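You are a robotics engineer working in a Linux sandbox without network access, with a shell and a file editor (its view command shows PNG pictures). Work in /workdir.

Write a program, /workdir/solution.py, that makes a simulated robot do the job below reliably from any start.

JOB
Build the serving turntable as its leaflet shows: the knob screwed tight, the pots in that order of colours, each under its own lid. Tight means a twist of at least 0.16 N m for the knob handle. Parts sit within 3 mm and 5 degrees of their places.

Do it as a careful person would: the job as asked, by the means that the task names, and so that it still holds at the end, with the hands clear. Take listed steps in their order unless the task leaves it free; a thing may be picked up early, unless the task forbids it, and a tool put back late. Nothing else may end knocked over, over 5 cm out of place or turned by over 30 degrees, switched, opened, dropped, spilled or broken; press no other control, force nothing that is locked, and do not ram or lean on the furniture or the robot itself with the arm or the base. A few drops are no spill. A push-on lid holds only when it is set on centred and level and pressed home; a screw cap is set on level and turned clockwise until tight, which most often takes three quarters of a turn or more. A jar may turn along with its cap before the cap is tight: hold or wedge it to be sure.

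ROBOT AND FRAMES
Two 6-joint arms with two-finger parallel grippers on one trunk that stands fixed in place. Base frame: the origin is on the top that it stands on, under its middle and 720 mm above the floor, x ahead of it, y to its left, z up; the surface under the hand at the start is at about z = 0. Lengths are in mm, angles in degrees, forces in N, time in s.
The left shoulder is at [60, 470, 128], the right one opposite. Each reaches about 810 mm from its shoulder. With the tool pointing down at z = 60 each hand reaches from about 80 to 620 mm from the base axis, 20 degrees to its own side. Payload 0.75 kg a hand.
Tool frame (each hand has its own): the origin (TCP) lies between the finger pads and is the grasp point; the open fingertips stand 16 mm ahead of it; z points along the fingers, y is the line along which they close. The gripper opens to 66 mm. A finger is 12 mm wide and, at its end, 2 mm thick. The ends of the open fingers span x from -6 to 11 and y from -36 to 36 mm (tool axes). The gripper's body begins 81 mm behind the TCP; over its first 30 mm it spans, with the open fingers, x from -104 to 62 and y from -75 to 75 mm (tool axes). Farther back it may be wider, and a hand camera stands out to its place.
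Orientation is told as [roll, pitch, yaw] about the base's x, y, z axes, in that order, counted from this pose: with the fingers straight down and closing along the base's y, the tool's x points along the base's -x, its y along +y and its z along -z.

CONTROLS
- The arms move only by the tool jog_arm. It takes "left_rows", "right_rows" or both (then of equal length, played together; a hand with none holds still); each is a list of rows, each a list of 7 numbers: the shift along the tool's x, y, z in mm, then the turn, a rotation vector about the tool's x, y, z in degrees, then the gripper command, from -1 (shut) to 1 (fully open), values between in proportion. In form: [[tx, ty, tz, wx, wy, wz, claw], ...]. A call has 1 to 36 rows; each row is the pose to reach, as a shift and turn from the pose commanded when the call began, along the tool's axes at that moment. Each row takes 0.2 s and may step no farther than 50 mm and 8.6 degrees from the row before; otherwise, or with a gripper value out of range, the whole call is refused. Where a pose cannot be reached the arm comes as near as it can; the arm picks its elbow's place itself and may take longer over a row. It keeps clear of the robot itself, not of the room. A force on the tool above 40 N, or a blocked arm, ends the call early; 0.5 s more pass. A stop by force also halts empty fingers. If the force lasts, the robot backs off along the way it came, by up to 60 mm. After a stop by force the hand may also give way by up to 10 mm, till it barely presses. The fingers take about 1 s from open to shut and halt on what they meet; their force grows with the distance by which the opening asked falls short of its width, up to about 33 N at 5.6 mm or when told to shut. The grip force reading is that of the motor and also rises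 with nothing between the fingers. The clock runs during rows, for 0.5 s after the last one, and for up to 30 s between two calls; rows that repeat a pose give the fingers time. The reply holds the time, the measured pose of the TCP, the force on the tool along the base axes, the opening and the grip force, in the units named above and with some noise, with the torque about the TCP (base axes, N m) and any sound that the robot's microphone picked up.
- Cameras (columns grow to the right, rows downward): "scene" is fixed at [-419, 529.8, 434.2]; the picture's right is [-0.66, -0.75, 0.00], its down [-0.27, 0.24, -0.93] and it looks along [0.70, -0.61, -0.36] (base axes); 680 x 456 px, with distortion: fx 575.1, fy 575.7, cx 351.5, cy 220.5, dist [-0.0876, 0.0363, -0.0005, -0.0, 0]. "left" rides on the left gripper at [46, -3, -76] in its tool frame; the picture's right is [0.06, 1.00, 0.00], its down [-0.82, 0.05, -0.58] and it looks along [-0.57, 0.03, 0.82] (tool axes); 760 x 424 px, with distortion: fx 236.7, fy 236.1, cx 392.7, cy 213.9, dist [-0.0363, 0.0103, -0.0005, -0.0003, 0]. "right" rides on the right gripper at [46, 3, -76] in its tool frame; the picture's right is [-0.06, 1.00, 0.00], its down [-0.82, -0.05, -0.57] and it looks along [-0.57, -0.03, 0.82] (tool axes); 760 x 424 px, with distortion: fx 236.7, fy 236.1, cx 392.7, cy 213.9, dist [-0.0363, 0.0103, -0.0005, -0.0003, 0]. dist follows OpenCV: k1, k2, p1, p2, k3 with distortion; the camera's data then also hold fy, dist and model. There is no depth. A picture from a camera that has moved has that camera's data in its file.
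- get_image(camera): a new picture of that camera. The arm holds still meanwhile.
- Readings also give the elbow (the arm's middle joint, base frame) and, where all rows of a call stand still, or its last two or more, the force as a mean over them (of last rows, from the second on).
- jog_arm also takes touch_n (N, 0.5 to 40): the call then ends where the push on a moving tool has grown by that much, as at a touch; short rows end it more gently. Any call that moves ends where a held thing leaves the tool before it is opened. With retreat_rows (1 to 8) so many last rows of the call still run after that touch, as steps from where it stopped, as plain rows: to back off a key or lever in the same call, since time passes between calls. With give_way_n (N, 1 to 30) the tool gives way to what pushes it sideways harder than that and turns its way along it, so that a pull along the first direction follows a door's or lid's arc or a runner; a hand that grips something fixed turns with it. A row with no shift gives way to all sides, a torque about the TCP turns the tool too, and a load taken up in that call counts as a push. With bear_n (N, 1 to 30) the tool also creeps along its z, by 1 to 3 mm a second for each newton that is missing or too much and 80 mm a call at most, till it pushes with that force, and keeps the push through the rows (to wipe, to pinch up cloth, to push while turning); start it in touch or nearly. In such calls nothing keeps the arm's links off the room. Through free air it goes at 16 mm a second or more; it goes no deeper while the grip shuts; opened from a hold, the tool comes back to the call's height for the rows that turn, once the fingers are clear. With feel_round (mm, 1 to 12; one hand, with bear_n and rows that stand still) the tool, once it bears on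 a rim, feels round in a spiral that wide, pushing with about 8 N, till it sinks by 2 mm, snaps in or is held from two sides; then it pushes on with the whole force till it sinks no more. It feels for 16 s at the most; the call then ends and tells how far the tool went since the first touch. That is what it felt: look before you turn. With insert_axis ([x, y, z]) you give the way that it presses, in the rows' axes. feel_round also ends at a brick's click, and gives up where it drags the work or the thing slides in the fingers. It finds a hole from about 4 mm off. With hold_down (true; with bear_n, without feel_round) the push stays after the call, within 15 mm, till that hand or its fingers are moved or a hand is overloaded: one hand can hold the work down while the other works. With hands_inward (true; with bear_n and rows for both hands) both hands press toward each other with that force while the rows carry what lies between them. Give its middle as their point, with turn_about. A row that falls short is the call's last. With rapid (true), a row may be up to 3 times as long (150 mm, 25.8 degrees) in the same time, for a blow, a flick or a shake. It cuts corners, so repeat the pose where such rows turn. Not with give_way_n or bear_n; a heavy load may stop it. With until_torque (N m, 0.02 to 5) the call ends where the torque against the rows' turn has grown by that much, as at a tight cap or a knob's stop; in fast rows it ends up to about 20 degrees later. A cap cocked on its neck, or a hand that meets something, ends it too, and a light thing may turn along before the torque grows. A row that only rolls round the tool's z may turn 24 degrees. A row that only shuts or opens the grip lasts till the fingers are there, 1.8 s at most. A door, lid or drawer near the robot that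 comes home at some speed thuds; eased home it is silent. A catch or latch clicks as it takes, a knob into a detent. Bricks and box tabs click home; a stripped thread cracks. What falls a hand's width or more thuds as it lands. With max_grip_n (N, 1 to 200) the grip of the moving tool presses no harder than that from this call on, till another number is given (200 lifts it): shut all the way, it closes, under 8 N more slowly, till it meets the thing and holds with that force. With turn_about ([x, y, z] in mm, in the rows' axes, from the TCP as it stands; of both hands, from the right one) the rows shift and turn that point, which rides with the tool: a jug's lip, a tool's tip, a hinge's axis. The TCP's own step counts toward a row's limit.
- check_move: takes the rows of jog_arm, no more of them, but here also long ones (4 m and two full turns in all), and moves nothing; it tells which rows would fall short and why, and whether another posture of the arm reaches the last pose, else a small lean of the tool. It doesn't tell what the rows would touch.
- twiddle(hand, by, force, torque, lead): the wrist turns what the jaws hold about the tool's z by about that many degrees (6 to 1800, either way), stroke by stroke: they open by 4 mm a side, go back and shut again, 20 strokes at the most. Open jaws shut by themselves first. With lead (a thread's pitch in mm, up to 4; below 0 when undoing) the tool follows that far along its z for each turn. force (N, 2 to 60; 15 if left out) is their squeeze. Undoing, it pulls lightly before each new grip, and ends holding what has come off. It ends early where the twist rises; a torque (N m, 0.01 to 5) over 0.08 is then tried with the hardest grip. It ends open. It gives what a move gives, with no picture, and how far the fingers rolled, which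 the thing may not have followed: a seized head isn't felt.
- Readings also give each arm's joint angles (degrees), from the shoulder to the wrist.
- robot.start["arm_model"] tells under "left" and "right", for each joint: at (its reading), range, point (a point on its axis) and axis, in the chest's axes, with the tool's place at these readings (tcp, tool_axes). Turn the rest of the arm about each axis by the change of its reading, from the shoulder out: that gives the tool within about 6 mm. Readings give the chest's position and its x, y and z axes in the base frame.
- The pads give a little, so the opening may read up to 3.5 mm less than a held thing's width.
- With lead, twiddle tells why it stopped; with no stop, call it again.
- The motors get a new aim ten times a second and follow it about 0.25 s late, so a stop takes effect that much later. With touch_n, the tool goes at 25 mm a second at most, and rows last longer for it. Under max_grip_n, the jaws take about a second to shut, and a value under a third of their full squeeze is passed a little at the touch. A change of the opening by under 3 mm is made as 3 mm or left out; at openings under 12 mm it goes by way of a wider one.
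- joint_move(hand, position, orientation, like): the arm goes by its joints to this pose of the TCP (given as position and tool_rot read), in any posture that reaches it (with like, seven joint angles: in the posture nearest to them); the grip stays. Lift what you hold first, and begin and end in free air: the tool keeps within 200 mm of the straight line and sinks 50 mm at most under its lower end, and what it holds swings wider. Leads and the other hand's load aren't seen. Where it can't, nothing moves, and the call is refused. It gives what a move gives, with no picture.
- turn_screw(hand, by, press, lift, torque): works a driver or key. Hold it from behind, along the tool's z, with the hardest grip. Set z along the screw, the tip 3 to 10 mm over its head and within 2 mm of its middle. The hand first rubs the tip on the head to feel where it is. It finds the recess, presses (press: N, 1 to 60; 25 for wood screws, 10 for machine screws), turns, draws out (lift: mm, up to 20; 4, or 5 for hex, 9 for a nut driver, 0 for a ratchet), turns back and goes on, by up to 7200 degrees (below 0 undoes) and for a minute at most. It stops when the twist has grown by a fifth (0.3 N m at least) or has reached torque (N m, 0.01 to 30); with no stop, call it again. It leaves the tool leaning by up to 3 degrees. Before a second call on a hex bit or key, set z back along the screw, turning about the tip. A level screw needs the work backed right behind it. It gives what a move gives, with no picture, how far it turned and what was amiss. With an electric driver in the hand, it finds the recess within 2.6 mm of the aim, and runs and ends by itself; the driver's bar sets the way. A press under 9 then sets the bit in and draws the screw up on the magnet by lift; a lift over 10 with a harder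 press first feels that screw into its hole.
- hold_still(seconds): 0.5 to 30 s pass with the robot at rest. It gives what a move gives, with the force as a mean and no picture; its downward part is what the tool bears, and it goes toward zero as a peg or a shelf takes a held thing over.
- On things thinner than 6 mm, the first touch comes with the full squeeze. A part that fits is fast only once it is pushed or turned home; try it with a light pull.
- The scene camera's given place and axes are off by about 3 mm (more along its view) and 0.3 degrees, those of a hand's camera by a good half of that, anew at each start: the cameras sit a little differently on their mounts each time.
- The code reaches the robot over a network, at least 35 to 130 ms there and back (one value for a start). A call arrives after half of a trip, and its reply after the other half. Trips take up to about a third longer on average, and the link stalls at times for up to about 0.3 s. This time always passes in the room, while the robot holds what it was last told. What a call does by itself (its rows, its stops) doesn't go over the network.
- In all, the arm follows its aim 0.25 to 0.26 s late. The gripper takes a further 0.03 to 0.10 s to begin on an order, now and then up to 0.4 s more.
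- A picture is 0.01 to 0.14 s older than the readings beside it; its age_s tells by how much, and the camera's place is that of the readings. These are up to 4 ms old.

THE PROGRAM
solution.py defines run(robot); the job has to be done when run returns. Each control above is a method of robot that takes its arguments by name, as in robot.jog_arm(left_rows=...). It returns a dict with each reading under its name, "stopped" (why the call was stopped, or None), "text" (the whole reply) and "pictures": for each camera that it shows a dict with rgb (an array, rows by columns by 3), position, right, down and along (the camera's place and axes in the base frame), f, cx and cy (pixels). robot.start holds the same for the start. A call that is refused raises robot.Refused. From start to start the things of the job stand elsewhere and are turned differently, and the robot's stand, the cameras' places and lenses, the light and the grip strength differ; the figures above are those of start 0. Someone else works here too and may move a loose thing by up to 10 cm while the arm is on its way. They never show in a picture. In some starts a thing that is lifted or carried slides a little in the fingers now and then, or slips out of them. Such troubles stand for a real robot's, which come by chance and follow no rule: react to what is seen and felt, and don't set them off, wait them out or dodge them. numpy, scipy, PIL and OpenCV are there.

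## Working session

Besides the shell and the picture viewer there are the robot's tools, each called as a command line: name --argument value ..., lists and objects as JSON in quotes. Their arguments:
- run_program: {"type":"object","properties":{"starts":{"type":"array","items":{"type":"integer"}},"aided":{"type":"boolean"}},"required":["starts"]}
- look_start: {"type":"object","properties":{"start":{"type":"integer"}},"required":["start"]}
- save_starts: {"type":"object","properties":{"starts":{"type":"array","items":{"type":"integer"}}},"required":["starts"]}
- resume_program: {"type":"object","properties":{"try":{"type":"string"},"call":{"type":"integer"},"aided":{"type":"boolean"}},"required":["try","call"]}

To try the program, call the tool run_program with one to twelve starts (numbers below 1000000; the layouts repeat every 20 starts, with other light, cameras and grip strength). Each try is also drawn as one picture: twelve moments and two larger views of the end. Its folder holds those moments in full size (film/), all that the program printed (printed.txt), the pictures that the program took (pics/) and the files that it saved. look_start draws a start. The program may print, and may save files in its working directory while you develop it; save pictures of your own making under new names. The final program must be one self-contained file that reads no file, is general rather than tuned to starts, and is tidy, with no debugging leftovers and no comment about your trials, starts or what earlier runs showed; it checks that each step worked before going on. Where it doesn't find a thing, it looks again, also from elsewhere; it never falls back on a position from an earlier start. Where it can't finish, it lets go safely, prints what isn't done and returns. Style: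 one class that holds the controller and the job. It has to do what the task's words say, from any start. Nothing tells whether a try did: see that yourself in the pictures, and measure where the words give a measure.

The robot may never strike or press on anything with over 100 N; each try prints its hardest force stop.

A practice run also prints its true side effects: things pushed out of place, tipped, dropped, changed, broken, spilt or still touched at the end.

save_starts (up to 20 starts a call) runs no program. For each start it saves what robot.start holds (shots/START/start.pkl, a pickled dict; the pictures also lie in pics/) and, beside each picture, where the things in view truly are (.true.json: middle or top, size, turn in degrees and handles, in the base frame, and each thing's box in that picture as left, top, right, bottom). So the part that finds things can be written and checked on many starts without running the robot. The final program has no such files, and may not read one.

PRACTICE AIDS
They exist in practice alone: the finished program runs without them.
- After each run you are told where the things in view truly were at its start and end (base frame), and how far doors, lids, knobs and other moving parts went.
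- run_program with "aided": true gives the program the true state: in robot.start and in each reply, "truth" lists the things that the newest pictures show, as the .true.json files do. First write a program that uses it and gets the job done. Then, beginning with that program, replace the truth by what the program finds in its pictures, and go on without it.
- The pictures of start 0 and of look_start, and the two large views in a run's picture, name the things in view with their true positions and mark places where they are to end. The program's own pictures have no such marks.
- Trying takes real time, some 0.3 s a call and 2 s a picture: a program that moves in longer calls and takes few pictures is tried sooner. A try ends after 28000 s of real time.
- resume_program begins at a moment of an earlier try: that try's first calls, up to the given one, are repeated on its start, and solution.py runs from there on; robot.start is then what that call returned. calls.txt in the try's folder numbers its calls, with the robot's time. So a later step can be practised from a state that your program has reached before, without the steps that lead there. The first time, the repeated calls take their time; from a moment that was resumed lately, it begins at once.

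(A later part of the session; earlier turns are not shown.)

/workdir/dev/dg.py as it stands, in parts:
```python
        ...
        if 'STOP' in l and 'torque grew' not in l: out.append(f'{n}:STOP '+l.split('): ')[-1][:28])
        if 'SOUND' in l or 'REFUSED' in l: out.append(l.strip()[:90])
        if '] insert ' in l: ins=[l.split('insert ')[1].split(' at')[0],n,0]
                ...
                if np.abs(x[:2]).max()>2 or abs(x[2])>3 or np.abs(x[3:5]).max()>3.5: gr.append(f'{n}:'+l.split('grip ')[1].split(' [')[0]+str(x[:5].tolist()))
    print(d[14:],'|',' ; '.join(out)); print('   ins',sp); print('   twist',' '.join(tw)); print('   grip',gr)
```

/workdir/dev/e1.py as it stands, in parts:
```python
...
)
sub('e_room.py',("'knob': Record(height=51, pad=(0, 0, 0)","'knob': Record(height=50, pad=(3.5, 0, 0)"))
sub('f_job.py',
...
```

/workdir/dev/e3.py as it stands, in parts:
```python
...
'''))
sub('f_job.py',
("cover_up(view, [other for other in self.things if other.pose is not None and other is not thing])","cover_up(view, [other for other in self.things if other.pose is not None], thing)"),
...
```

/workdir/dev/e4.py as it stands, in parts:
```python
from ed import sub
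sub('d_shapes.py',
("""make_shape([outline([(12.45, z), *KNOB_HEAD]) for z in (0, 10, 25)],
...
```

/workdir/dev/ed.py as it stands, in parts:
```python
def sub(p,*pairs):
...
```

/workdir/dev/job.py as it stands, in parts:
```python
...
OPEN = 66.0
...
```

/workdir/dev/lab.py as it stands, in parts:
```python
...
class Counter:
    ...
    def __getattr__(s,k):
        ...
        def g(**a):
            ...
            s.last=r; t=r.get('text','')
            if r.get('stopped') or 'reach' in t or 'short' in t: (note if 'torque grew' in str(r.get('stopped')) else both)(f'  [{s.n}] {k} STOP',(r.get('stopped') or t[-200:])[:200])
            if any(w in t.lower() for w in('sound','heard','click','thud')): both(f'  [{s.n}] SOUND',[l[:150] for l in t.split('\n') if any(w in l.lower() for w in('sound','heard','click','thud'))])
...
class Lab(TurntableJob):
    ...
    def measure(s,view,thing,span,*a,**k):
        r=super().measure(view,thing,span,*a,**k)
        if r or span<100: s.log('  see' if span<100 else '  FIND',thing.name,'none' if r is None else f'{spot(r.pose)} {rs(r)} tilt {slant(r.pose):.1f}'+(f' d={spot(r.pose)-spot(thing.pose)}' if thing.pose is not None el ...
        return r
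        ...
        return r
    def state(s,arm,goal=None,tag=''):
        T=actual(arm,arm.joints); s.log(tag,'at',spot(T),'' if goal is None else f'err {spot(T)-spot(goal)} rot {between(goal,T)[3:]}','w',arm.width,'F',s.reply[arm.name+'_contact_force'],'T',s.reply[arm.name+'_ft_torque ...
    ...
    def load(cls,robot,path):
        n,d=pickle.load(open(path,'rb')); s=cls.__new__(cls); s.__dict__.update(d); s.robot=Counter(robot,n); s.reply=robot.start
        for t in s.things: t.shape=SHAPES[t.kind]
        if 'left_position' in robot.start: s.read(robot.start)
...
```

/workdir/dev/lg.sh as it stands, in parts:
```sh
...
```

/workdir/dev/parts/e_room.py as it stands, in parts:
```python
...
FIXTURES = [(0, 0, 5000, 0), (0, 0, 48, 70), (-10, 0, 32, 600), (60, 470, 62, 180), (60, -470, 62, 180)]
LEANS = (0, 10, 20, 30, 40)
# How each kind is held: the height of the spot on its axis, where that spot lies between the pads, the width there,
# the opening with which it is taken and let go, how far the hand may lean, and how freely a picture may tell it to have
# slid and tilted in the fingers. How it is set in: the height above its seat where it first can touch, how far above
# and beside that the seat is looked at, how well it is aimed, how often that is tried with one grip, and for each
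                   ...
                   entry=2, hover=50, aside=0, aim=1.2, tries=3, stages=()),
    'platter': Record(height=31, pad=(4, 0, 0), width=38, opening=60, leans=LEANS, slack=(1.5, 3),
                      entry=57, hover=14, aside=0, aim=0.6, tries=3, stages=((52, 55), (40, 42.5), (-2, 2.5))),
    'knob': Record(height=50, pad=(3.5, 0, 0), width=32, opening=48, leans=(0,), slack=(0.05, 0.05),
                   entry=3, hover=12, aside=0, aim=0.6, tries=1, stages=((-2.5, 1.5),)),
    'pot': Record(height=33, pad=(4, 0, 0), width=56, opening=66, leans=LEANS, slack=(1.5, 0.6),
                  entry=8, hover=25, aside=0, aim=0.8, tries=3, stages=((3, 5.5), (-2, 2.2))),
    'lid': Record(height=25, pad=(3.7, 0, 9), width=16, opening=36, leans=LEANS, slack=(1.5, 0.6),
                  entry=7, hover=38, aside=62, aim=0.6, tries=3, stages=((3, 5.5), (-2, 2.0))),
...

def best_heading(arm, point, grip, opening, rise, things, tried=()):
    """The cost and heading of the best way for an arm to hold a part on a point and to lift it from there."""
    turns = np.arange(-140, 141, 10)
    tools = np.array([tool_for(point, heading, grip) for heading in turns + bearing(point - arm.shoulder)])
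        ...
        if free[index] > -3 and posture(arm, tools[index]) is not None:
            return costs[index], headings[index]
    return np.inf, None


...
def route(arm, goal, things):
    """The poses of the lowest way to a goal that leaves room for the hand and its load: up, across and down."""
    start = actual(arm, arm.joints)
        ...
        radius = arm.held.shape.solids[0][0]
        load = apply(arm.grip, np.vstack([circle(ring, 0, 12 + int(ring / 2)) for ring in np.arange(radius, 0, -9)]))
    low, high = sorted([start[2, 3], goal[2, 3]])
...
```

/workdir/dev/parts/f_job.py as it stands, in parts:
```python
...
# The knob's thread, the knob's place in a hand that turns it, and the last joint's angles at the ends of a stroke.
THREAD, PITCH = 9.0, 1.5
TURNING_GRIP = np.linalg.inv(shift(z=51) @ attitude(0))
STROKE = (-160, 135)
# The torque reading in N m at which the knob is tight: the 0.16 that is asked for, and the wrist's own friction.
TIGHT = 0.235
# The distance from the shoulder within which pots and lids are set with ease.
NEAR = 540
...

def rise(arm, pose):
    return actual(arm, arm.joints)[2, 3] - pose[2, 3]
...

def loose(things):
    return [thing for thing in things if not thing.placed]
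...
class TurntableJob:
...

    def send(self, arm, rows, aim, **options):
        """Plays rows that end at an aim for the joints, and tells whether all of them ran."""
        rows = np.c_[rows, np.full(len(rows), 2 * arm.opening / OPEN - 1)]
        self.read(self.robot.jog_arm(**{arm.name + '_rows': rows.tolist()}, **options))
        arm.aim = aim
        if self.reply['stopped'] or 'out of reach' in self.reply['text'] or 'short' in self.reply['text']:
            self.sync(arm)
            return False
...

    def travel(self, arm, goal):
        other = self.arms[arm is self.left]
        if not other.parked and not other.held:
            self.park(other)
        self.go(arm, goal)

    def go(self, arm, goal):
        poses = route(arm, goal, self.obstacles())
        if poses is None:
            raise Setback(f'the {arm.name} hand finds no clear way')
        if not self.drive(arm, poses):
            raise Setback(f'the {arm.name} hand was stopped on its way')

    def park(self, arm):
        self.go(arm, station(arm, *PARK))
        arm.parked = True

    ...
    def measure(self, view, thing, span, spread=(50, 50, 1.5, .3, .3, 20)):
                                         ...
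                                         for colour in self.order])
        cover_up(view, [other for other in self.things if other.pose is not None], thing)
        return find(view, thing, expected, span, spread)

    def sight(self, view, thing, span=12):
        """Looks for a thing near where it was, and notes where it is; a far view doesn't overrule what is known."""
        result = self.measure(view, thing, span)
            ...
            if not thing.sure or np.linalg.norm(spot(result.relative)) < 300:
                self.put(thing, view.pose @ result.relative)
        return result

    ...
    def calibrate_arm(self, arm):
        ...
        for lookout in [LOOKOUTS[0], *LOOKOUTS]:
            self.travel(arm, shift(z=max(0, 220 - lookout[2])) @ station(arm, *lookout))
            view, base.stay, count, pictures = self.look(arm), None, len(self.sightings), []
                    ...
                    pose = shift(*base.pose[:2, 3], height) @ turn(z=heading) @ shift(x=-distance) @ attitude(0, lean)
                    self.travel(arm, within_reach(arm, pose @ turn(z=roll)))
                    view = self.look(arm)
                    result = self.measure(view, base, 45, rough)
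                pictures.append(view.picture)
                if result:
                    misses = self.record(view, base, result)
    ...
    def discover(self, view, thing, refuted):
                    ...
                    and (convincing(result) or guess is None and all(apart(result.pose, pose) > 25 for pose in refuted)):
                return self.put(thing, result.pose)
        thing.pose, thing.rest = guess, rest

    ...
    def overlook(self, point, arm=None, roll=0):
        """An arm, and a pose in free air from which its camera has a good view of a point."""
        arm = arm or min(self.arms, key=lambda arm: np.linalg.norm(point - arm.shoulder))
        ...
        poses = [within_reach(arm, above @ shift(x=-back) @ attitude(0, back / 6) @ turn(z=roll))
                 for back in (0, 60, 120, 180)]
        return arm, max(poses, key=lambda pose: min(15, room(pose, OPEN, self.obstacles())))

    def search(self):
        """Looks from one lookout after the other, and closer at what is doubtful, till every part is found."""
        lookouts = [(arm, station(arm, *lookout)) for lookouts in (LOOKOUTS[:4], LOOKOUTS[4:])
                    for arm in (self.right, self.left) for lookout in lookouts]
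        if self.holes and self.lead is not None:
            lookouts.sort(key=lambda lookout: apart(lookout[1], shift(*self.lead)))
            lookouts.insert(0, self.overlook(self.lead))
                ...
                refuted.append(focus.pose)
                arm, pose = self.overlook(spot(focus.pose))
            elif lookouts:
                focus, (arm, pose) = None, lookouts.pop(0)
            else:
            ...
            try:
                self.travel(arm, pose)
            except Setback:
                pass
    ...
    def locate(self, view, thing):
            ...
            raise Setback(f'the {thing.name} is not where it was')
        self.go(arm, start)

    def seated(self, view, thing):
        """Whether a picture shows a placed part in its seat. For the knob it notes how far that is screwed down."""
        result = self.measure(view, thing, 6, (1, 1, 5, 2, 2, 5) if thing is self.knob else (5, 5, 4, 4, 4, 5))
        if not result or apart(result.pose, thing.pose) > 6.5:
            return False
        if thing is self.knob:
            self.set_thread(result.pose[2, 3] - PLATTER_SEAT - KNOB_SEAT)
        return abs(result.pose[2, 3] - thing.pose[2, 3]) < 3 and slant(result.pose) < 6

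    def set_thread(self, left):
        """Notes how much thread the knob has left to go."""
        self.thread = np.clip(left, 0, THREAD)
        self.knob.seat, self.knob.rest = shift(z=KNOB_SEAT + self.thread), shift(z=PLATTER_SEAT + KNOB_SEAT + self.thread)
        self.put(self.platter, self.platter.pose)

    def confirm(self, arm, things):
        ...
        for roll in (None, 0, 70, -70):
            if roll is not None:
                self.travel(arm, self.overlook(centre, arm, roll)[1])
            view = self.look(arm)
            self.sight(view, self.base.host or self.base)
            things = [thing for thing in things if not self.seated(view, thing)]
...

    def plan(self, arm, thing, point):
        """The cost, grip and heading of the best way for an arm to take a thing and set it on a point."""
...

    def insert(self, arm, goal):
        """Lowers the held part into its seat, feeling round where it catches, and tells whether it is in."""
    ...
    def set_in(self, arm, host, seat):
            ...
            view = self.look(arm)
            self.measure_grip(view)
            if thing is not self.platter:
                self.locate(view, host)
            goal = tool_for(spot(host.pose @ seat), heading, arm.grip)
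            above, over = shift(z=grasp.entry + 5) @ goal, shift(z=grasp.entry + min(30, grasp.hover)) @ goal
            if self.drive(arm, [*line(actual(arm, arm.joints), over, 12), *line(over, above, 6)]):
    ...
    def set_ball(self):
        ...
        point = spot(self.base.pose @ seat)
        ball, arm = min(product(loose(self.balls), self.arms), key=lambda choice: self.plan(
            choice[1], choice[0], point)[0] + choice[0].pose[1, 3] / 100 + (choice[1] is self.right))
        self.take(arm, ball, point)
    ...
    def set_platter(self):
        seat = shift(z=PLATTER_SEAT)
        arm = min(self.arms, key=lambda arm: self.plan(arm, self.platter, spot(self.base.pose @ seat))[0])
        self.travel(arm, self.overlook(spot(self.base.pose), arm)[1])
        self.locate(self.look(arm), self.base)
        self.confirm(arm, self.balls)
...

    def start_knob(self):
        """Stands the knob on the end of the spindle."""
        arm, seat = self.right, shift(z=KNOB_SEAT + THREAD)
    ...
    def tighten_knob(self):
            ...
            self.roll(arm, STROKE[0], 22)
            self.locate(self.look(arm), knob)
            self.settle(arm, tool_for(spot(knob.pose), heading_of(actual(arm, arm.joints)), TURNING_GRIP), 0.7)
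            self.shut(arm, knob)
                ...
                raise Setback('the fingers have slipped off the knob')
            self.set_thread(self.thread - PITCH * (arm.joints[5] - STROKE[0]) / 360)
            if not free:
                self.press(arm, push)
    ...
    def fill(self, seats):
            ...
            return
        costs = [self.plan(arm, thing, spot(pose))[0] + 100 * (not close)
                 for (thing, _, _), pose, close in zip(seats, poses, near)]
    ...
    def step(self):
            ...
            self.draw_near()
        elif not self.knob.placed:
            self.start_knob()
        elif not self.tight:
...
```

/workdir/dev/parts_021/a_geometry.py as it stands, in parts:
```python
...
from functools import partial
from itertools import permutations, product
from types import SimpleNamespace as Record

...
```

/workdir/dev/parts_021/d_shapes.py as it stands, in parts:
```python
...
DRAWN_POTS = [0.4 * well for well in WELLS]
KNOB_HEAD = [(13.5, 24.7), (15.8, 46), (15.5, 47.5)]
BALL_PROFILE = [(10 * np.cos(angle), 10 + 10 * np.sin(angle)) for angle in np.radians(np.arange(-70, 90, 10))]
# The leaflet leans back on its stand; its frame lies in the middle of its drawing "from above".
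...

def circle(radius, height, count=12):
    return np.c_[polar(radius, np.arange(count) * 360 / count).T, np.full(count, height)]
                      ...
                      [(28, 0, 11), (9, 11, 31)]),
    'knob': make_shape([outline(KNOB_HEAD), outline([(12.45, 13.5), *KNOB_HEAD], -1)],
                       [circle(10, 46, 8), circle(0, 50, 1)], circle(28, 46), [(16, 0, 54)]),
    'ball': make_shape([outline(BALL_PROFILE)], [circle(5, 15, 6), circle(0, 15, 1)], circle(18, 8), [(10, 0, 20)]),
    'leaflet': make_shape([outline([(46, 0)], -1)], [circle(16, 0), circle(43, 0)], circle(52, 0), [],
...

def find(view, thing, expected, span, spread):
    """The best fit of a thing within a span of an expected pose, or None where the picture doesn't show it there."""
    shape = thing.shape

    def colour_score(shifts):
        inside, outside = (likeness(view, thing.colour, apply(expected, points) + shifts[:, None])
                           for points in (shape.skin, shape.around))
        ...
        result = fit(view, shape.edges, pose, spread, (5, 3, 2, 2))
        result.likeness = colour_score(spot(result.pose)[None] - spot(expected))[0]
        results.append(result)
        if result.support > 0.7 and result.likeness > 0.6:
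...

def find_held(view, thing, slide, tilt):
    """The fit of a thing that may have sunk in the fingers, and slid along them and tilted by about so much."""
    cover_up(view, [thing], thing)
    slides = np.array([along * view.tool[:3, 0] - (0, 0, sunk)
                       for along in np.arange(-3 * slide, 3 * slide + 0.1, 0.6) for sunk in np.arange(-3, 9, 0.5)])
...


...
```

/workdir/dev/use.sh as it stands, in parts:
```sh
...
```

```bash
cd /workdir/dev && python - <<'EOF'
from ed import sub
sub('a_geometry.py',
("from itertools import permutations, product\n","from heapq import merge\nfrom itertools import islice, permutations, product\n"))
sub('d_shapes.py',
("KNOB_HEAD = [(13.5, 24.7), (15.8, 46), (15.5, 47.5)]\n",
 "KNOB_FOOT, KNOB_HEAD = [(0, 0), (12.2, 0), (12.4, 13.5), (8.5, 19.5)], [(15.8, 34), (15.7, 47.5), (0, 54)]\n"
 "# The knob as it lies on its side, from a level frame under its head with x toward its foot.\n"
 "ON_ITS_SIDE = shift(z=15.4) @ turn(y=-86) @ shift(z=-41)\n"),
("def circle(radius, height, count=12):",
 '''def side_outline(profile, pose):
    """Samples of the contour that a turned solid shows from above when it lies at a pose, its x axis upward."""
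    corners = [(0, radius, height) for radius, height in profile]
    corners = apply(pose, corners + [(0, -radius, height) for _, radius, height in corners[::-1]][1:])
    points, along = segments(np.stack([corners[:-1], corners[1:]], 1), 5)
    return (points[:, :2], np.tile((points * (0, 0, 1))[:, None, 1:], (1, 16, 1)), along, np.cross(along, (0, 0, 1)),
            np.zeros(len(points)), np.full(len(points), 0.6))


def circle(radius, height, count=12):'''),
("""    'knob': make_shape([outline(KNOB_HEAD), outline([(12.45, 13.5), *KNOB_HEAD], -1)],
                       [circle(10, 46, 8), circle(0, 50, 1)], circle(28, 46), [(16, 0, 54)]),
""","""    'knob': make_shape([outline(KNOB_HEAD, play=0.4), outline([KNOB_FOOT[2], *KNOB_HEAD], -1, play=0.4)],
                       [circle(10, 46, 8), circle(0, 50, 1)], circle(28, 46), [(16, 0, 54)]),
    'fallen knob': make_shape([outline(1.55 * np.array(BALL_PROFILE), play=0.6)], [circle(8, 24, 8), circle(0, 30, 1)],
                              circle(28, 15), [(16, 0, 32), (43, 0, 28)],
                              [side_outline(KNOB_FOOT + KNOB_HEAD, ON_ITS_SIDE)], 360),
"""),
("def find(view, thing, expected, span, spread):","def find(view, shape, colour, expected, span, spread):"),
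('''    """The best fit of a thing within a span of an expected pose, or None where the picture doesn't show it there."""
    shape = thing.shape

''','''    """The best fit of a shape within a span of an expected pose, or None where the picture doesn't show it there."""
'''),
("likeness(view, thing.colour, apply(expected, points)","likeness(view, colour, apply(expected, points)"),
("        result.likeness = colour_score(spot(result.pose)[None] - spot(expected))[0]\n",
 "        result.shape, result.likeness = shape, colour_score(spot(result.pose)[None] - spot(expected))[0]\n"),
('''def find_held(view, thing, slide, tilt):
    """The fit of a thing that may have sunk in the fingers, and slid along them and tilted by about so much."""
    cover_up(view, [thing], thing)
    slides = np.array([along * view.tool[:3, 0] - (0, 0, sunk)
                       for along in np.arange(-3 * slide, 3 * slide + 0.1, 0.6) for sunk in np.arange(-3, 9, 0.5)])
    poses = moved(thing.pose, slides)
    scores = edge_score(view, thing.shape.edges, poses) - 0.004 * np.linalg.norm(slides, axis=1)
    return fit(view, thing.shape.edges, poses[scores.argmax()], (slide, slide, slide, tilt, tilt, 5), (4, 3, 2, 2))
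''','''def find_along(view, thing, heights, slide, tilt):
    """The fit of a thing that may be off in height by a range, and along the fingers and in tilt by about so much."""
    shifts = np.array([along * view.tool[:3, 0] + (0, 0, height) for height in np.arange(*heights, 0.5)
                       for along in np.arange(-3 * slide, 3 * slide + 0.1, 0.6)])
    poses = moved(thing.pose, shifts)
    scores = edge_score(view, thing.shape.edges, poses) - 0.004 * np.linalg.norm(shifts, axis=1)
    return fit(view, thing.shape.edges, poses[scores.argmax()], (slide, slide, slide, tilt, tilt, 5), (4, 3, 2, 2))
'''))
sub('e_room.py',
("LEANS = (0, 10, 20, 30, 40)","LEANS = (0, 10, -10, 20, -20, 30, 40)"),
("how far the hand may lean, and how freely a picture may tell it to have\n# slid and tilted in the fingers.","how far the hand may lean, and how far it may sink, slide and tilt in\n# the fingers."),
("slack=(1.5, 3),\n                      entry=57, hover=14","slack=(26, 1.5, 3),\n                      entry=57, hover=30"),
("slack=(0.05, 0.05)","slack=(9, 0.05, 0.05)"),
("opening=66, leans=LEANS, slack=(1.5, 0.6)","opening=66, leans=LEANS, slack=(22, 1.5, 0.6)"),
("opening=36, leans=LEANS, slack=(1.5, 0.6)","opening=36, leans=LEANS, slack=(12, 1.5, 0.6)"),
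('''def best_heading(arm, point, grip, opening, rise, things, tried=()):
    """The cost and heading of the best way for an arm to hold a part on a point and to lift it from there."""
''','''def holds(arm, point, grip, opening, rise, things, tried=()):
    """Costs and poses, the best first, of a hand that holds a part on a point and can rise from there."""
'''),
("""            return costs[index], headings[index]
    return np.inf, None
""","""            yield costs[index], tools[index]
"""),
('''    """The poses of the lowest way to a goal that leaves room for the hand and its load: up, across and down."""''',
 '''    """The lowest way to a goal that leaves room for the hand and for a load that sinks in it: up, across and down."""'''),
("np.vstack([circle(ring, 0, 12 + int(ring / 2)) for ring in np.arange(radius, 0, -9)]))","np.vstack([circle(ring, -12, 12 + int(ring / 2)) for ring in range(radius, 0, -9)]))"),
)
sub('f_job.py',
('''def rise(arm, pose):''','''def headroom(grasp):
    """How far above its seat a part begins to be lowered straight down."""
    return grasp.entry + min(30, grasp.hover)


def rise(arm, pose):'''),
('''    def send(self, arm, rows, aim, **options):
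        """Plays rows that end at an aim for the joints, and tells whether all of them ran."""
        rows = np.c_[rows, np.full(len(rows), 2 * arm.opening / OPEN - 1)]
        self.read(self.robot.jog_arm(**{arm.name + '_rows': rows.tolist()}, **options))
        arm.aim = aim
        if self.reply['stopped'] or 'out of reach' in self.reply['text'] or 'short' in self.reply['text']:
''','''    def send(self, arm, rows, aim, **options):
        """Plays rows that end at an aim for the joints, and tells whether all of them ran."""
        self.read(self.robot.jog_arm(**with_grip(arm, rows), **options))
        arm.aim = aim
        if self.reply['stopped'] or falls_short(self.reply):
'''),
('''def loose(things):''','''def with_grip(arm, rows):
    return {arm.name + '_rows': np.c_[rows, np.full(len(rows), 2 * arm.opening / OPEN - 1)].tolist()}


def falls_short(reply):
    return 'short' in reply['text'] or 'out of reach' in reply['text']


def loose(things):'''),
('''    def travel(self, arm, goal):
        other = self.arms[arm is self.left]
        if not other.parked and not other.held:
            self.park(other)
        self.go(arm, goal)

    def go(self, arm, goal):
        poses = route(arm, goal, self.obstacles())
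        if poses is None:
            raise Setback(f'the {arm.name} hand finds no clear way')
        if not self.drive(arm, poses):
            raise Setback(f'the {arm.name} hand was stopped on its way')

    def park(self, arm):
        self.go(arm, station(arm, *PARK))
''','''    def permitted(self, arm, poses):
        """Whether the robot, which keeps its hands off its own body, would let one pass through these true poses."""
        joints, aims = arm.joints, []
        for pose in poses:
            joints = solve(actual, arm, pose, joints)
            aims.append(joints + arm.lag.mean(0) * leverage(arm, joints))
        rows = between(reported(arm, arm.aim), reported(arm, np.array(aims)))
        return not falls_short(self.robot.check_move(**with_grip(arm, rows[::-1 - len(rows) // 37][::-1])))

    def travel(self, arm, goals, depth=0.0):
        other = self.arms[arm is self.left]
        if not other.parked and not other.held:
            self.park(other)
        return self.go(arm, goals, depth)

    def go(self, arm, goals, depth=0.0):
        """Goes to the first of the goals to which, and down to a depth below which, the way is clear; returns it."""
        for goal in islice(goals, 70):
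            poses = route(arm, goal, self.obstacles())
            below = moved(goal, grid(4, 4)[::2] - (0, 0, depth)) if depth else []
            if poses and self.permitted(arm, [*poses, *below]):
                if not self.drive(arm, poses):
                    raise Setback(f'the {arm.name} hand was stopped on its way')
                return goal
        raise Setback(f'the {arm.name} hand finds no clear way')

    def park(self, arm):
        self.go(arm, [station(arm, *PARK)])
'''),
('''        cover_up(view, [other for other in self.things if other.pose is not None], thing)
        return find(view, thing, expected, span, spread)
''','''        cover_up(view, [other for other in self.things if other.pose is not None], thing)
        shapes = [SHAPES['knob'], SHAPES['fallen knob']] if thing is self.knob else [thing.shape]
        results = [find(view, shape, thing.colour, expected, span, spread) for shape in shapes]
        return max(filter(None, results), key=lambda result: result.support, default=None)
'''),
('''                self.put(thing, view.pose @ result.relative)
''','''                thing.shape = result.shape
                self.put(thing, view.pose @ result.relative)
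'''),
('''                return self.put(thing, result.pose)
''','''                thing.shape = result.shape
                return self.put(thing, result.pose)
'''),
("self.travel(arm, shift(z=max(0, 220 - lookout[2])) @ station(arm, *lookout))","self.travel(arm, [shift(z=max(0, 220 - lookout[2])) @ station(arm, *lookout)])"),
("self.travel(arm, within_reach(arm, pose @ turn(z=roll)))","self.travel(arm, [within_reach(arm, pose @ turn(z=share * roll)) for share in (1, 0.5, 0)])"),
('''        """An arm, and a pose in free air from which its camera has a good view of a point."""''',
 '''        """An arm, and poses in free air, the best first, from which its camera has a good view of a point."""'''),
('''                 for back in (0, 60, 120, 180)]
        return arm, max(poses, key=lambda pose: min(15, room(pose, OPEN, self.obstacles())))
''','''                 for back in (0, 60, -60, 120, 180)]
        return arm, sorted(poses, key=lambda pose: -min(15, room(pose, OPEN, self.obstacles())))

    def look_over(self, point, arm=None, roll=0):
        arm, poses = self.overlook(point, arm, roll)
        arm.opening = OPEN
        self.travel(arm, poses)
        return self.look(arm)
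'''),
("lookouts = [(arm, station(arm, *lookout)) for","lookouts = [(arm, [station(arm, *lookout)]) for"),
("apart(lookout[1], shift(*self.lead))","apart(lookout[1][0], shift(*self.lead))"),
("arm, pose = self.overlook(spot(focus.pose))","arm, poses = self.overlook(spot(focus.pose))"),
("focus, (arm, pose) = None","focus, (arm, poses) = None"),
("                self.travel(arm, pose)\n","                self.travel(arm, poses)\n"),
("        self.go(arm, start)\n","        self.go(arm, [start])\n"),
('''        result = self.measure(view, thing, 6, (1, 1, 5, 2, 2, 5) if thing is self.knob else (5, 5, 4, 4, 4, 5))
        if not result or apart(result.pose, thing.pose) > 6.5:
            return False
        if thing is self.knob:
            self.set_thread(result.pose[2, 3] - PLATTER_SEAT - KNOB_SEAT)
        return abs(result.pose[2, 3] - thing.pose[2, 3]) < 3 and slant(result.pose) < 6

    def set_thread(self, left):
        """Notes how much thread the knob has left to go."""
        self.thread = np.clip(left, 0, THREAD)
        self.knob.seat, self.knob.rest = shift(z=KNOB_SEAT + self.thread), shift(z=PLATTER_SEAT + KNOB_SEAT + self.thread)
        self.put(self.platter, self.platter.pose)
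''','''        if thing is not self.knob:
            result = self.measure(view, thing, 6, (5, 5, 4, 4, 4, 5))
            return bool(result) and apart(result.pose, thing.pose) < 6.5 and slant(result.pose) < 6 \\
                and abs(result.pose[2, 3] - thing.pose[2, 3]) < 3
        cover_up(view, self.obstacles(), thing)
        result = find_along(view, thing, (-2 - self.thread, THREAD + 2 - self.thread), 0.4, 0.3)
        if result.seen < 0.45 or result.support < 0.45:
            return False
        self.set_thread(result.pose[2, 3] - PLATTER_SEAT - KNOB_SEAT)
        return True

    def set_thread(self, left):
        """Notes how much thread the knob has left to go."""
        self.thread = np.clip(left, 0, THREAD)
        self.knob.seat = shift(z=KNOB_SEAT + self.thread)
        self.knob.rest = shift(z=PLATTER_SEAT) @ self.knob.seat
        self.put(self.platter, self.platter.pose)
'''),
('''            if roll is not None:
                self.travel(arm, self.overlook(centre, arm, roll)[1])
            view = self.look(arm)
''','''            view = self.look(arm) if roll is None else self.look_over(centre, arm, roll)
'''),
("self.travel(arm, self.overlook(spot(self.base.pose), arm)[1])\n        self.locate(self.look(arm), self.base)","self.locate(self.look_over(spot(self.base.pose), arm), self.base)"),
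("key=lambda choice: self.plan(\n            choice[1], choice[0], point)[0] +","key=lambda choice: self.effort(\n            choice[1], choice[0], point) +"),
("self.plan(arm, self.platter, spot(self.base.pose @ seat))[0])","self.effort(arm, self.platter, spot(self.base.pose @ seat)))"),
("self.plan(arm, thing, spot(pose))[0] + 100","self.effort(arm, thing, spot(pose)) + 100"),
('''        elif not self.knob.placed:
''','''        elif self.knob.shape is SHAPES['fallen knob']:
            self.stand_up_knob()
        elif not self.knob.placed:
'''),
('''    def start_knob(self):
''','''    def stand_up_knob(self):
        """Takes the fallen knob with the hand leaning one way, and sets it on its foot by leaning the other way."""
        knob, opening = self.knob, GRASPS['knob'].opening
        view = self.look_over(spot(knob.pose))
        self.locate(view, knob)
        if knob.shape is SHAPES['knob']:
            return
        arm, pose, others = view.arm, knob.pose @ ON_ITS_SIDE, self.obstacles(knob)
        tools = [pose @ shift(z=41) @ attitude(180 * (lean > 0), lean) @ shift(-3.7, 0, -8) for lean in RIGHTING_LEANS]
        tools = [tool for tool in tools if room(tool, opening, others) > -3
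                 and any(holds(arm, spot(knob.pose), np.linalg.inv(tool) @ pose, opening, 15, others))]
        arm.opening = opening
        self.descend(arm, knob, shift(z=-45) @ self.travel(arm, [shift(z=45) @ tool for tool in tools], 45), 45)
        knob.shape = SHAPES['knob']
        self.lift(arm, knob, pose)
        self.put_back(arm)

    def start_knob(self):
'''),
('''            self.locate(self.look(arm), knob)
            self.settle(arm, tool_for(''','''            view = self.look(arm)
            self.locate(view, knob)
            self.seated(view, knob)
            self.settle(arm, tool_for('''),
('''            self.set_thread(self.thread - PITCH * (arm.joints[5] - STROKE[0]) / 360)
''',''),
("THREAD, PITCH = 9.0, 1.5\n","THREAD = 9.0\n"),
("STROKE = (-160, 135)\n","STROKE = (-160, 135)\n# How far a hand may lean when it stands the fallen knob up.\nRIGHTING_LEANS = (50, -40, 60, 40, -30, -50)\n"),
)
p='parts/f_job.py'; s=open(p).read()
a=s.index("    def plan(self, arm, thing, point):"); b=s.index("    def insert(self, arm, goal):")
s=s[:a]+'''    def ways(self, arm, thing, point):
        """Costs and poses, the best first, of a hand that takes a thing such that it can set it on a point."""
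        grasp, others = GRASPS[thing.kind], self.obstacles(thing)

        def leaning(lean):
            grip = grip_for(thing.kind, lean)
            for setting, _ in islice(holds(arm, point, grip, grasp.opening, headroom(grasp), others), 1):
                for taking, tool in holds(arm, spot(thing.pose), grip, grasp.opening, hover_rise(thing), others,
                                          thing.tried):
                    yield taking + setting + abs(lean) / 8, tool

        return merge(*map(leaning, grasp.leans), key=lambda way: way[0])

    def effort(self, arm, thing, point):
        return next(self.ways(arm, thing, point), [np.inf])[0]

    def approach(self, arm, thing, point):
        """Brings the open fingers round a thing, after a look from right above it."""
        arm.opening, height = GRASPS[thing.kind].opening, hover_rise(thing)
        for _ in range(3):
            planned = thing.pose
            hover = self.travel(arm, (shift(z=height) @ tool for _, tool in self.ways(arm, thing, point)), height)
            view = self.look(arm)
            self.locate(view, thing)
            for other in self.obstacles(thing):
                if other.kind in GRASPS and not other.placed and apart(other.pose, thing.pose) < 130:
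                    self.sight(view, other)
            goal = shift(z=-height) @ shift(*(spot(thing.pose) - spot(planned))) @ hover
            if apart(planned, thing.pose) < 6 and room(goal, arm.opening, self.obstacles(thing)) > -3:
                thing.tried.append(heading_of(goal))
                return self.descend(arm, thing, goal, height)
        raise Setback(f'the {thing.name} does not stay where it is seen')

    def descend(self, arm, thing, goal, height):
        above = shift(z=height - 8) @ goal
        if not self.drive(arm, [*line(actual(arm, arm.joints), above, 6), *line(above, goal, 9)]) \\
                or np.linalg.norm(between(actual(arm, arm.joints), goal)[:3]) > 7:
            raise Setback(f'the hand did not get round the {thing.name}')
        self.settle(arm, goal, 0.9)

    def shut(self, arm, thing):
        self.set_opening(arm, 0.0, GRASPS[thing.kind].width - 1.5)
        if not grips(arm, thing):
            raise Setback(f'the {thing.name} was not gripped')

    def lift(self, arm, thing, pose):
        """Grips and lifts a thing that lies between the fingers at a pose."""
        arm.grip, arm.free_lag = np.linalg.inv(actual(arm, arm.joints)) @ pose, arm.lag.copy()
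        arm.grip[1, 3] = 0
        arm.held, thing.origin, thing.stay = thing, thing.pose, None
        self.shut(arm, thing)
        self.move(arm, shift(z=12) @ actual(arm, arm.joints), 4)
        check_hold(arm)

    def take(self, arm, thing, point):
        self.approach(arm, thing, point)
        self.lift(arm, thing, thing.pose)

    def measure_grip(self, view):
        """Measures how the held part lies in the hand; where that isn't plain, it is worth a second grip."""
        arm, thing = view.arm, view.arm.held
        sink, slide, tilt = GRASPS[thing.kind].slack
        cover_up(view, [thing], thing)
        result = find_along(view, thing, (-sink, 3), slide, tilt)
        if result.support > 0.45:
            arm.grip = np.linalg.inv(view.tool) @ result.pose
            self.orient(view)
        elif len(thing.tried) < 2:
            raise Setback(f'the {thing.name} has shifted in the fingers')
        return result

    def bring(self, arm, point, aside=0.0):
        """Carries the held part to above a point, or outward of it, and tells the hand's heading there."""
        grasp = GRASPS[arm.held.kind]

        def hover(tool):
            return max((within_reach(arm, shift(z=grasp.entry + grasp.hover) @ tool @ shift(y=side))
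                        for side in (aside, -aside)), key=lambda pose: apart(pose, self.base.pose))

        ways = holds(arm, point, arm.grip, grasp.opening, headroom(grasp), self.obstacles())
        return heading_of(self.travel(arm, (hover(tool) for _, tool in ways)))

'''+s[b:]
s=s.replace("""            self.measure_grip(view)
            if thing is not""","""            if grasp.slack:
                self.measure_grip(view)
            if thing is not""").replace("shift(z=grasp.entry + min(30, grasp.hover)) @ goal","shift(z=headroom(grasp)) @ goal")
open(p,'w').write(s)
s=open('lab.py').read()
s=s.replace("(r.get('stopped') or t[-200:])[:200]","(r.get('stopped') or t[max(0,t.find('short')-70):][:110]).replace('\\n',' ')[:200]")
s=s.replace("if r.get('stopped') or 'reach' in t or 'short' in t:","if k=='check_move':\n                if 'short' in t: note(f'  [{s.n}] refused way',t[t.find('row'):][:110])\n            elif r.get('stopped') or 'reach' in t or 'short' in t:")
s=s.replace("'none' if r is None else f'{spot(r.pose)} {rs(r)} tilt","'none' if r is None else 'FALLEN '*(r.shape is SHAPES['fallen knob'])+f'{spot(r.pose)} {rs(r)} tilt")
s=s.replace("    def state(s,","    def set_thread(s,left):\n        s.log('  thread %.1f'%left); super().set_thread(left)\n    def state(s,")
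s=s.replace("for t in s.things: t.shape=SHAPES[t.kind]","for t in s.things: t.shape=SHAPES['fallen knob' if t.shape.period==360 else t.kind]")
open('lab.py','w').write(s)
s=open('dg.py').read()
s=s.replace("        if 'SOUND' in l","        if 'refused way' in l: rf.append(n)\n        if 'SOUND' in l").replace("sp=[]\n","sp=[]; rf=[]\n").replace("print('   ins',sp);","print('   ins',sp,'refused',len(rf),rf[::6]);")
open('dg.py','w').write(s)
EOF
./use.sh; cat > k7.py <<'EOF'
from vw import *
v=loadv(vfile('022_start9',176)); t=[t for t in v.T if t.kind=='platter'][0]; t.pose=v.tool@v.d['grip']; cover_up(v,[t],t)
r=find_along(v,t,(-26,3),1.5,3); print('held platter',between(t.pose,r.pose),r.support)
def both_(v,span,exp):
    cover_up(v,[t for t in v.known if t.kind!='knob'])
    return [find(v,SHAPES[k],'walnut',exp,span,(50,50,1.5,.3,.3,20)) for k in ('knob','fallen knob')]
f=lambda r: '-'.ljust(30) if r is None else f'{spot(r.pose)[:2].round()} {bearing(r.pose[:3,0]):.0f} s{r.support:.2f} l{r.likeness:.2f} v{r.seen:.1f}'
ims=[]
for n in vs('022_start8'):
    if n>186 and n<226 or 28<n<54:
        v=loadv(vfile('022_start8',n)); a,b=both_(v,400,shift(*v.pose[:2,3])); print(n,spot(v.pose).round(),f(a),'|',f(b))
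EOF
python k7.py
```

```text
held platter [ -2.9   1.8 -17.3  -1.6  -2.9  -1.7] 0.42953020134228187
30 [226. -82. 305.] [ 440. -378.] 0 s0.82 l0.60 v1.0 | -                             
32 [ 365. -239.  306.] [ 440. -377.] 0 s0.90 l0.60 v1.0 | -                             
34 [ 235. -297.  315.] [ 442. -378.] 0 s0.94 l0.59 v1.0 | -                             
36 [  95. -209.  347.] [ 441. -377.] 0 s0.90 l0.60 v1.0 | [310. -92.] -174 s0.79 l0.65 v0.3
39 [226.  84. 302.] -                              | -                             
41 [362. 238. 304.] -                              | -                             
43 [232. 298. 314.] -                              | [234. -41.] -54 s0.51 l0.70 v0.1
45 [ 93. 208. 344.] -                              | [301. 235.] 119 s0.53 l0.36 v0.4
48 [ 500. -224.  230.] -                              | [393.  22.] 115 s0.51 l0.67 v0.1
50 [  89. -329.  236.] [241.  19.] -0 s0.60 l0.66 v0.8 | [379.  30.] -174 s0.61 l0.89 v0.1
53 [157. 326. 245.] [341. -13.] -0 s0.54 l0.62 v0.7 | -                             
188 [ 399. -386.  157.] -                              | -                             
191 [ 399. -386.  229.] -                              | -                             
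194 [ 396. -387.  237.] [ 507. -426.] 0 s0.54 l0.57 v0.8 | [ 524. -429.] 149 s0.75 l0.63 v0.8
196 [ 397. -386.  235.] -                              | [ 523. -429.] 149 s0.72 l0.61 v0.8
198 [ 344. -399.  295.] [ 504. -427.] 0 s0.61 l0.52 v1.0 | [ 523. -429.] 149 s0.75 l0.60 v1.0
200 [ 461. -430.  234.] -                              | [ 525. -430.] 148 s0.68 l0.57 v1.0
202 [ 297. -344.  236.] -                              | -                             
204 [ 365. -237.  305.] -                              | -                             
206 [ 235. -297.  315.] [ 502. -420.] 0 s0.78 l0.58 v1.0 | [ 526. -431.] 148 s0.82 l0.59 v1.0
208 [ 184. -427.  336.] [ 497. -429.] 0 s0.59 l0.60 v1.0 | [ 523. -429.] 149 s0.72 l0.62 v1.0
210 [ 457. -432.  235.] -                              | [ 525. -430.] 148 s0.78 l0.55 v1.0
212 [ 326. -135.  285.] -                              | -                             
214 [ 127. -314.  235.] -                              | -                             
216 [  93. -208.  347.] [ 495. -414.] 0 s0.65 l0.58 v1.0 | -                             
218 [ 336. -210.  235.] [ 496. -399.] -0 s0.51 l0.68 v0.7 | [ 526. -430.] 149 s0.55 l0.59 v0.8
220 [227. -83. 306.] -                              | -                             
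222 [ 130. -120.  295.] -                              | [238. -79.] 119 s0.54 l0.50 v0.4
225 [227.  81. 296.] -                              | -                             
```

```bash
cd /workdir/dev && python - <<'EOF'
from ed import sub
sub('f_job.py',("key=lambda result: result.support, default=None)","key=lambda result: result.support * min(result.seen, 0.8), default=None)"))
EOF
./use.sh; cat > k7.py <<'EOF'
from vw import *
v=loadv(vfile('022_start9',176)); t=[t for t in v.T if t.kind=='platter'][0]; t.pose=v.tool@v.d['grip']; cover_up(v,[t],t)
st=shift(z=-17)@t.pose
for w in ((4,3,2,2),(6,4,3,2,2),(6,6,4,4,3,2,2),(4,4,4,3,3,2,2),(8,6,4,3,2,2)):
    r=fit(v,t.shape.edges,st,(1.5,1.5,1.5,3,3,5),w); print(w,between(t.pose,r.pose),round(r.support,2))
r=find_along(v,t,(-26,3),1.5,3); print(between(t.pose,r.pose),r.support)
for i in range(3):
    r=fit(v,t.shape.edges,r.pose,(1.5,1.5,1.5,3,3,5),(4,3,2,2)); print(between(t.pose,r.pose),r.support)
n,d=pickle.load(open('/workdir/runs/022_start8/ck_192.pkl','rb')); a=d['right']; T=[t for t in d['things'] if t.kind!='knob']
for xy in ((524,-429),(430,-400),(600,-330),(380,-470),(560,-520)):
    row=[]
    for yaw in range(-180,180,30):
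        pose=shift(*xy)@turn(z=yaw)@ON_ITS_SIDE; ok=[]
        for lean in RIGHTING_LEANS:
            tool=pose@shift(z=41)@attitude(180*(lean>0),lean)@shift(-3.7,0,-8)
            if room(tool,48,T)>-3 and any(holds(a,np.array([*xy,0.]),np.linalg.inv(tool)@pose,48,15,T)) and posture(a,tool) is not None and route(a,shift(z=45)@tool,T): ok.append(lean)
        row.append(f'{yaw}:{ok}'.replace(' ',''))
    print(xy,' '.join(row))
print([ (l,room(shift(430,-480)@ON_ITS_SIDE@shift(z=41)@attitude(180*(l>0),l)@shift(-3.7,0,-8),48,[])) for l in RIGHTING_LEANS])
EOF
python k7.py
```

```text
(4, 3, 2, 2) [ -0.4   1.4 -16.6  -2.1  -2.6  -1.4] 0.45
(6, 4, 3, 2, 2) [ -0.9   1.4 -16.7  -2.1  -3.2  -1.9] 0.44
(6, 6, 4, 4, 3, 2, 2) [ -1.9   1.4 -16.7  -2.   -3.4  -2.7] 0.7
(4, 4, 4, 3, 3, 2, 2) [ -1.9   1.4 -16.8  -2.   -3.4  -2.7] 0.7
(8, 6, 4, 3, 2, 2) [ -1.9   1.4 -16.7  -2.   -3.5  -2.7] 0.68
[ -2.9   1.8 -17.3  -1.6  -2.9  -1.7] 0.42953020134228187
[ -1.9   1.5 -16.8  -2.   -3.3  -2.7] 0.6883116883116883
[ -1.9   1.5 -16.8  -2.   -3.3  -2.7] 0.6903225806451613
[ -1.9   1.5 -16.8  -2.   -3.3  -2.7] 0.6818181818181818
(524, -429) -180:[60] -150:[50,60,-50] -120:[50,-40,60,-30,-50] -90:[50,-40,60,-30,-50] -60:[50,-40,60,-30,-50] -30:[50,-40,60,-30,-50] 0:[50,-40,60,-30,-50] 30:[50,-40,60,-30,-50] 60:[50,-40,60,-30,-50] 90:[50,-40,60,-30,-50] 120:[50,-40,60,-30,-50] 150:[50,60,-50]
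(430, -400) -180:[50,60] -150:[50,-40,60,-50] -120:[50,-40,60,-30,-50] -90:[-40,60,-30,-50] -60:[50,-40,60,-30,-50] -30:[50,-40,60,-30,-50] 0:[-40,60,-30,-50] 30:[50,-40,60,-30,-50] 60:[50,-40,60,-30,-50] 90:[50,-40,60,-30,-50] 120:[50,-40,60,-30,-50] 150:[50,-40,60,-30,-50]
(600, -330) -180:[] -150:[] -120:[] -90:[60,-50] -60:[-40,60,-30,-50] -30:[-40,60,-30,-50] 0:[50,-40,60,-30,-50] 30:[50,-40,60,-30,-50] 60:[50,-40,60,-30,-50] 90:[50,-40,60,-30,-50] 120:[60,-50] 150:[]
(380, -470) -180:[50,60] -150:[50,-40,60,-30,-50] -120:[50,-40,60,-30,-50] -90:[50,-40,60,-30,-50] -60:[50,-40,60,-30,-50] -30:[50,-40,60,-30,-50] 0:[-40,-30,-50] 30:[50,-40,60,-30,-50] 60:[50,-40,60,-30,-50] 90:[50,-40,60,-30,-50] 120:[50,-40,60,-30,-50] 150:[50,-40,60,-30,-50]
(560, -520) -180:[60] -150:[60] -120:[50,-40,60,-30,-50] -90:[50,-40,60,-30,-50] -60:[50,-40,60,-30,-50] -30:[50,-40,60,-30,-50] 0:[50,-40,60,-30,-50] 30:[50,-40,60,-30,-50] 60:[50,-40,60,-30,-50] 90:[50,-40,60,-30,-50] 120:[50,60,-50] 150:[60]
[(50, np.float64(5.5774881069333215)), (-40, np.float64(6.030232094533169)), (60, np.float64(5.710932092908919)), (40, np.float64(-3.061763939873318)), (-30, np.float64(0.24738437687632775)), (-50, np.float64(5.812602207850315))]
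```

```bash
cd /workdir/dev && python - <<'EOF'
from ed import sub
sub('f_job.py',("(50, -40, 60, 40, -30, -50)","(50, -40, 60, -50, -30)"))
sub('d_shapes.py',("    return fit(view, thing.shape.edges, poses[scores.argmax()], (slide, slide, slide, tilt, tilt, 5), (4, 3, 2, 2))",
"    spread = (slide, slide, max(slide, 1), tilt, tilt, 5)\n    return fit(view, thing.shape.edges, poses[scores.argmax()], spread, (4, 4, 4, 3, 3, 2, 2))"))
EOF
./use.sh 022_start8 185
```

```text
(no output)
```

resume_program --try "022_start8" --call 185

```text
start 8: the program ran to its end; ended at 835 s after 356 calls; force stops 0; side effects: none; picture: runs/025_start8/film.png
truly, at the start (base frame, mm): turntable base middle [305.0, -5.0, 50.0], turned -77.0 degrees; steel ball middle [194.0, 442.0, 21.0], turned -92.0 degrees; steel ball middle [192.0, 390.0, 21.0], turned -92.0 degrees; steel ball middle [190.0, 338.0, 21.0], turned -92.0 degrees; steel ball middle [188.0, 286.0, 21.0], turned -92.0 degrees; steel ball middle [186.0, 234.0, 21.0], turned -92.0 degrees; steel ball middle [184.0, 182.0, 21.0], turned -92.0 degrees; platter middle [357.0, 284.0, 22.0], turned -92.0 degrees; relish pot middle [412.0, -176.0, 21.0], turned -88.0 degrees; pot lid middle [93.0, -288.0, 16.0], turned -110.0 degrees; relish pot middle [523.0, -180.0, 21.0], turned -84.0 degrees; pot lid middle [241.0, -186.0, 16.0], turned -87.0 degrees; relish pot middle [325.0, -181.0, 21.0], turned -85.0 degrees; pot lid middle [284.0, -372.0, 16.0], turned -91.0 degrees; relish pot middle [605.0, -177.0, 21.0], turned -103.0 degrees; pot lid middle [222.0, -280.0, 16.0], turned -66.0 degrees
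truly, at the end (base frame, mm): turntable base middle [302.0, -6.0, 50.0], turned -102.0 degrees; platter middle [303.0, -7.0, 64.0], turned -60.0 degrees; relish pot middle [288.0, 69.0, 73.0], turned 157.0 degrees; pot lid middle [287.0, 69.0, 102.0], turned 97.0 degrees; relish pot middle [226.0, 3.0, 73.0], turned -144.0 degrees; pot lid middle [227.0, 3.0, 102.0], turned 129.0 degrees; relish pot middle [271.0, -77.0, 73.0], turned 58.0 degrees; pot lid middle [272.0, -76.0, 102.0], turned -53.0 degrees; relish pot middle [359.0, -58.0, 73.0], turned 10.0 degrees; pot lid middle [359.0, -58.0, 102.0], turned -63.0 degrees; relish pot middle [368.0, 32.0, 73.0], turned 17.0 degrees; pot lid middle [368.0, 32.0, 102.0], turned 147.0 degrees; knob handle middle [302.0, -6.0, 114.0], turned -12.0 degrees; ball block middle [189.0, 311.0, 8.0], turned -92.0 degrees; rosette middle [280.0, 530.0, 8.0], turned -90.0 degrees; rosette middle [220.0, 530.0, 8.0], turned -90.0 degrees
[193] Setback: the knob is not where it was
[214] Setback: the knob does not stay where it is seen
  [366] jog_arm STOP stopped in row 5 (right hand): the held thing left the tool; the commanded pose is now the measured one
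[367] Setback: the right hand was stopped on its way
The turntable is built.
```

```bash
cd /workdir/dev; python dg.py 025 | cut -c1-600; ./lg.sh 025_start8 194 240 "knob|look|SETB|STEP|width|refused" | cut -c1-150; ./lg.sh 025_start8 355 382 "look|SETB|STEP|width|refused|shut|FIND|STOP"
```

```text
025_start8 | 193:!the knob is not where it was ; 200:search 6 ; 214:!the knob does not stay where it is seen ; 366:STOP the held thing left the tool ; 367:!the right hand was stopped on its way ; 375:search 6
   ins [] refused 1 ['229']
   twist 0.02 0.09 0.02 0.05 0.06 0.02 0.02 0.02* 0.27 0.29 0.37
   grip ['245:knob[-0.1, -0.1, 3.6, 0.0, 0.0]']
[197|322s] look right [ 441.3 -378.   161.6]
[197|322s]   see knob none
[197|322s]   FIND knob FALLEN [ 523.3 -429.3    1.1] seen 0.85 sup 0.70 like 0.61 tilt 0.1
[200|325s] look right [ 524.  -429.8  158. ]
[200|325s]   see knob [ 517.5 -431.6   -0.1] seen 1.00 sup 0.59 like 0.51 tilt 0.1 d=[-5.8 -2.3 -0.1]
[203|327s] look right [ 520.  -431.5   81.5]
[203|327s]   see knob FALLEN [ 524.1 -429.5   -0.1] seen 1.00 sup 0.67 like 0.57 tilt 0.0 d=[ 6.7  2.1 -0.1]
[206|329s] look right [ 526.8 -429.2   81.6]
[206|329s]   see knob none
[209|332s] look right [ 527.4 -428.3  151.9]
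[209|332s]   see knob [ 517.7 -430.8   -0.8] seen 1.00 sup 0.51 like 0.47 tilt 0.1 d=[-6.5 -1.4 -0.8]
[214|335s] look right [ 522.1 -431.8   82.3]
[214|335s]   see knob FALLEN [ 523.7 -430.2    4.7] seen 1.00 sup 0.65 like 0.56 tilt 0.1 d=[6.1 0.7 4.7]
[214|335s] SETBACK the knob does not stay where it is seen
=== STEP 215 placed 7 real 20
[218|339s] look right [ 523.5 -429.9  161. ]
[218|339s]   see knob none
[221|342s] look right [ 523.2 -429.3  229.4]
[221|342s]   see knob [ 516.1 -429.6   -0.8] seen 1.00 sup 0.55 like 0.49 tilt 0.0 d=[-7.7  0.6 -0.8]
[226|350s] shut on knob lean 36 j6 27 in tool [ 23.9  -0.3 -20.5]
[227|351s]   width 30.4
  [229] refused way row 23, 24, 25 (row 23: the arm can't take that pose from this posture; short by 8.0 mm and 3.0 degrees; anoth
=== STEP 236 placed 7 real 39
[239|371s] look right [ 527.7 -428.9   82.4]
[239|371s]   see knob [ 523.1 -429.5    0.3] seen 1.00 sup 0.75 like 0.69 tilt 0.1 d=[-0.6  0.7  0.3]
[240|374s] shut on knob lean 0 j6 -2 in tool [ 4.4 -0.2 -0. ]
[356|562s] look right [230.9  32.5 120.3]
=== STEP 356 placed 10 real 214
[359|568s] look right [ 613.3 -167.7   68.4]
[362|572s] shut on green pot lean 20 j6 -15 in tool [ 4.2 -0.9  0.5]
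[363|574s]   width 54.5
  [366] jog_arm STOP stopped in row 5 (right hand): the held thing left the tool; the commanded pose is now the measured one
[367|578s] SETBACK the right hand was stopped on its way
=== STEP 369 placed 10 real 226
[372|583s] look right [ 542.4 -205.2  160.4]
[372|583s]   FIND green pot [ 615.4 -167.6    0.4] seen 1.00 sup 0.67 like 0.75 tilt 0.1
[375|585s] look right [ 540.4 -208.9  160.4]
[378|589s] look right [ 616.7 -165.8   71.3]
[380|592s] shut on green pot lean 30 j6 -18 in tool [ 3.8 -0.2 -0.6]
[381|594s]   width 54.2
```

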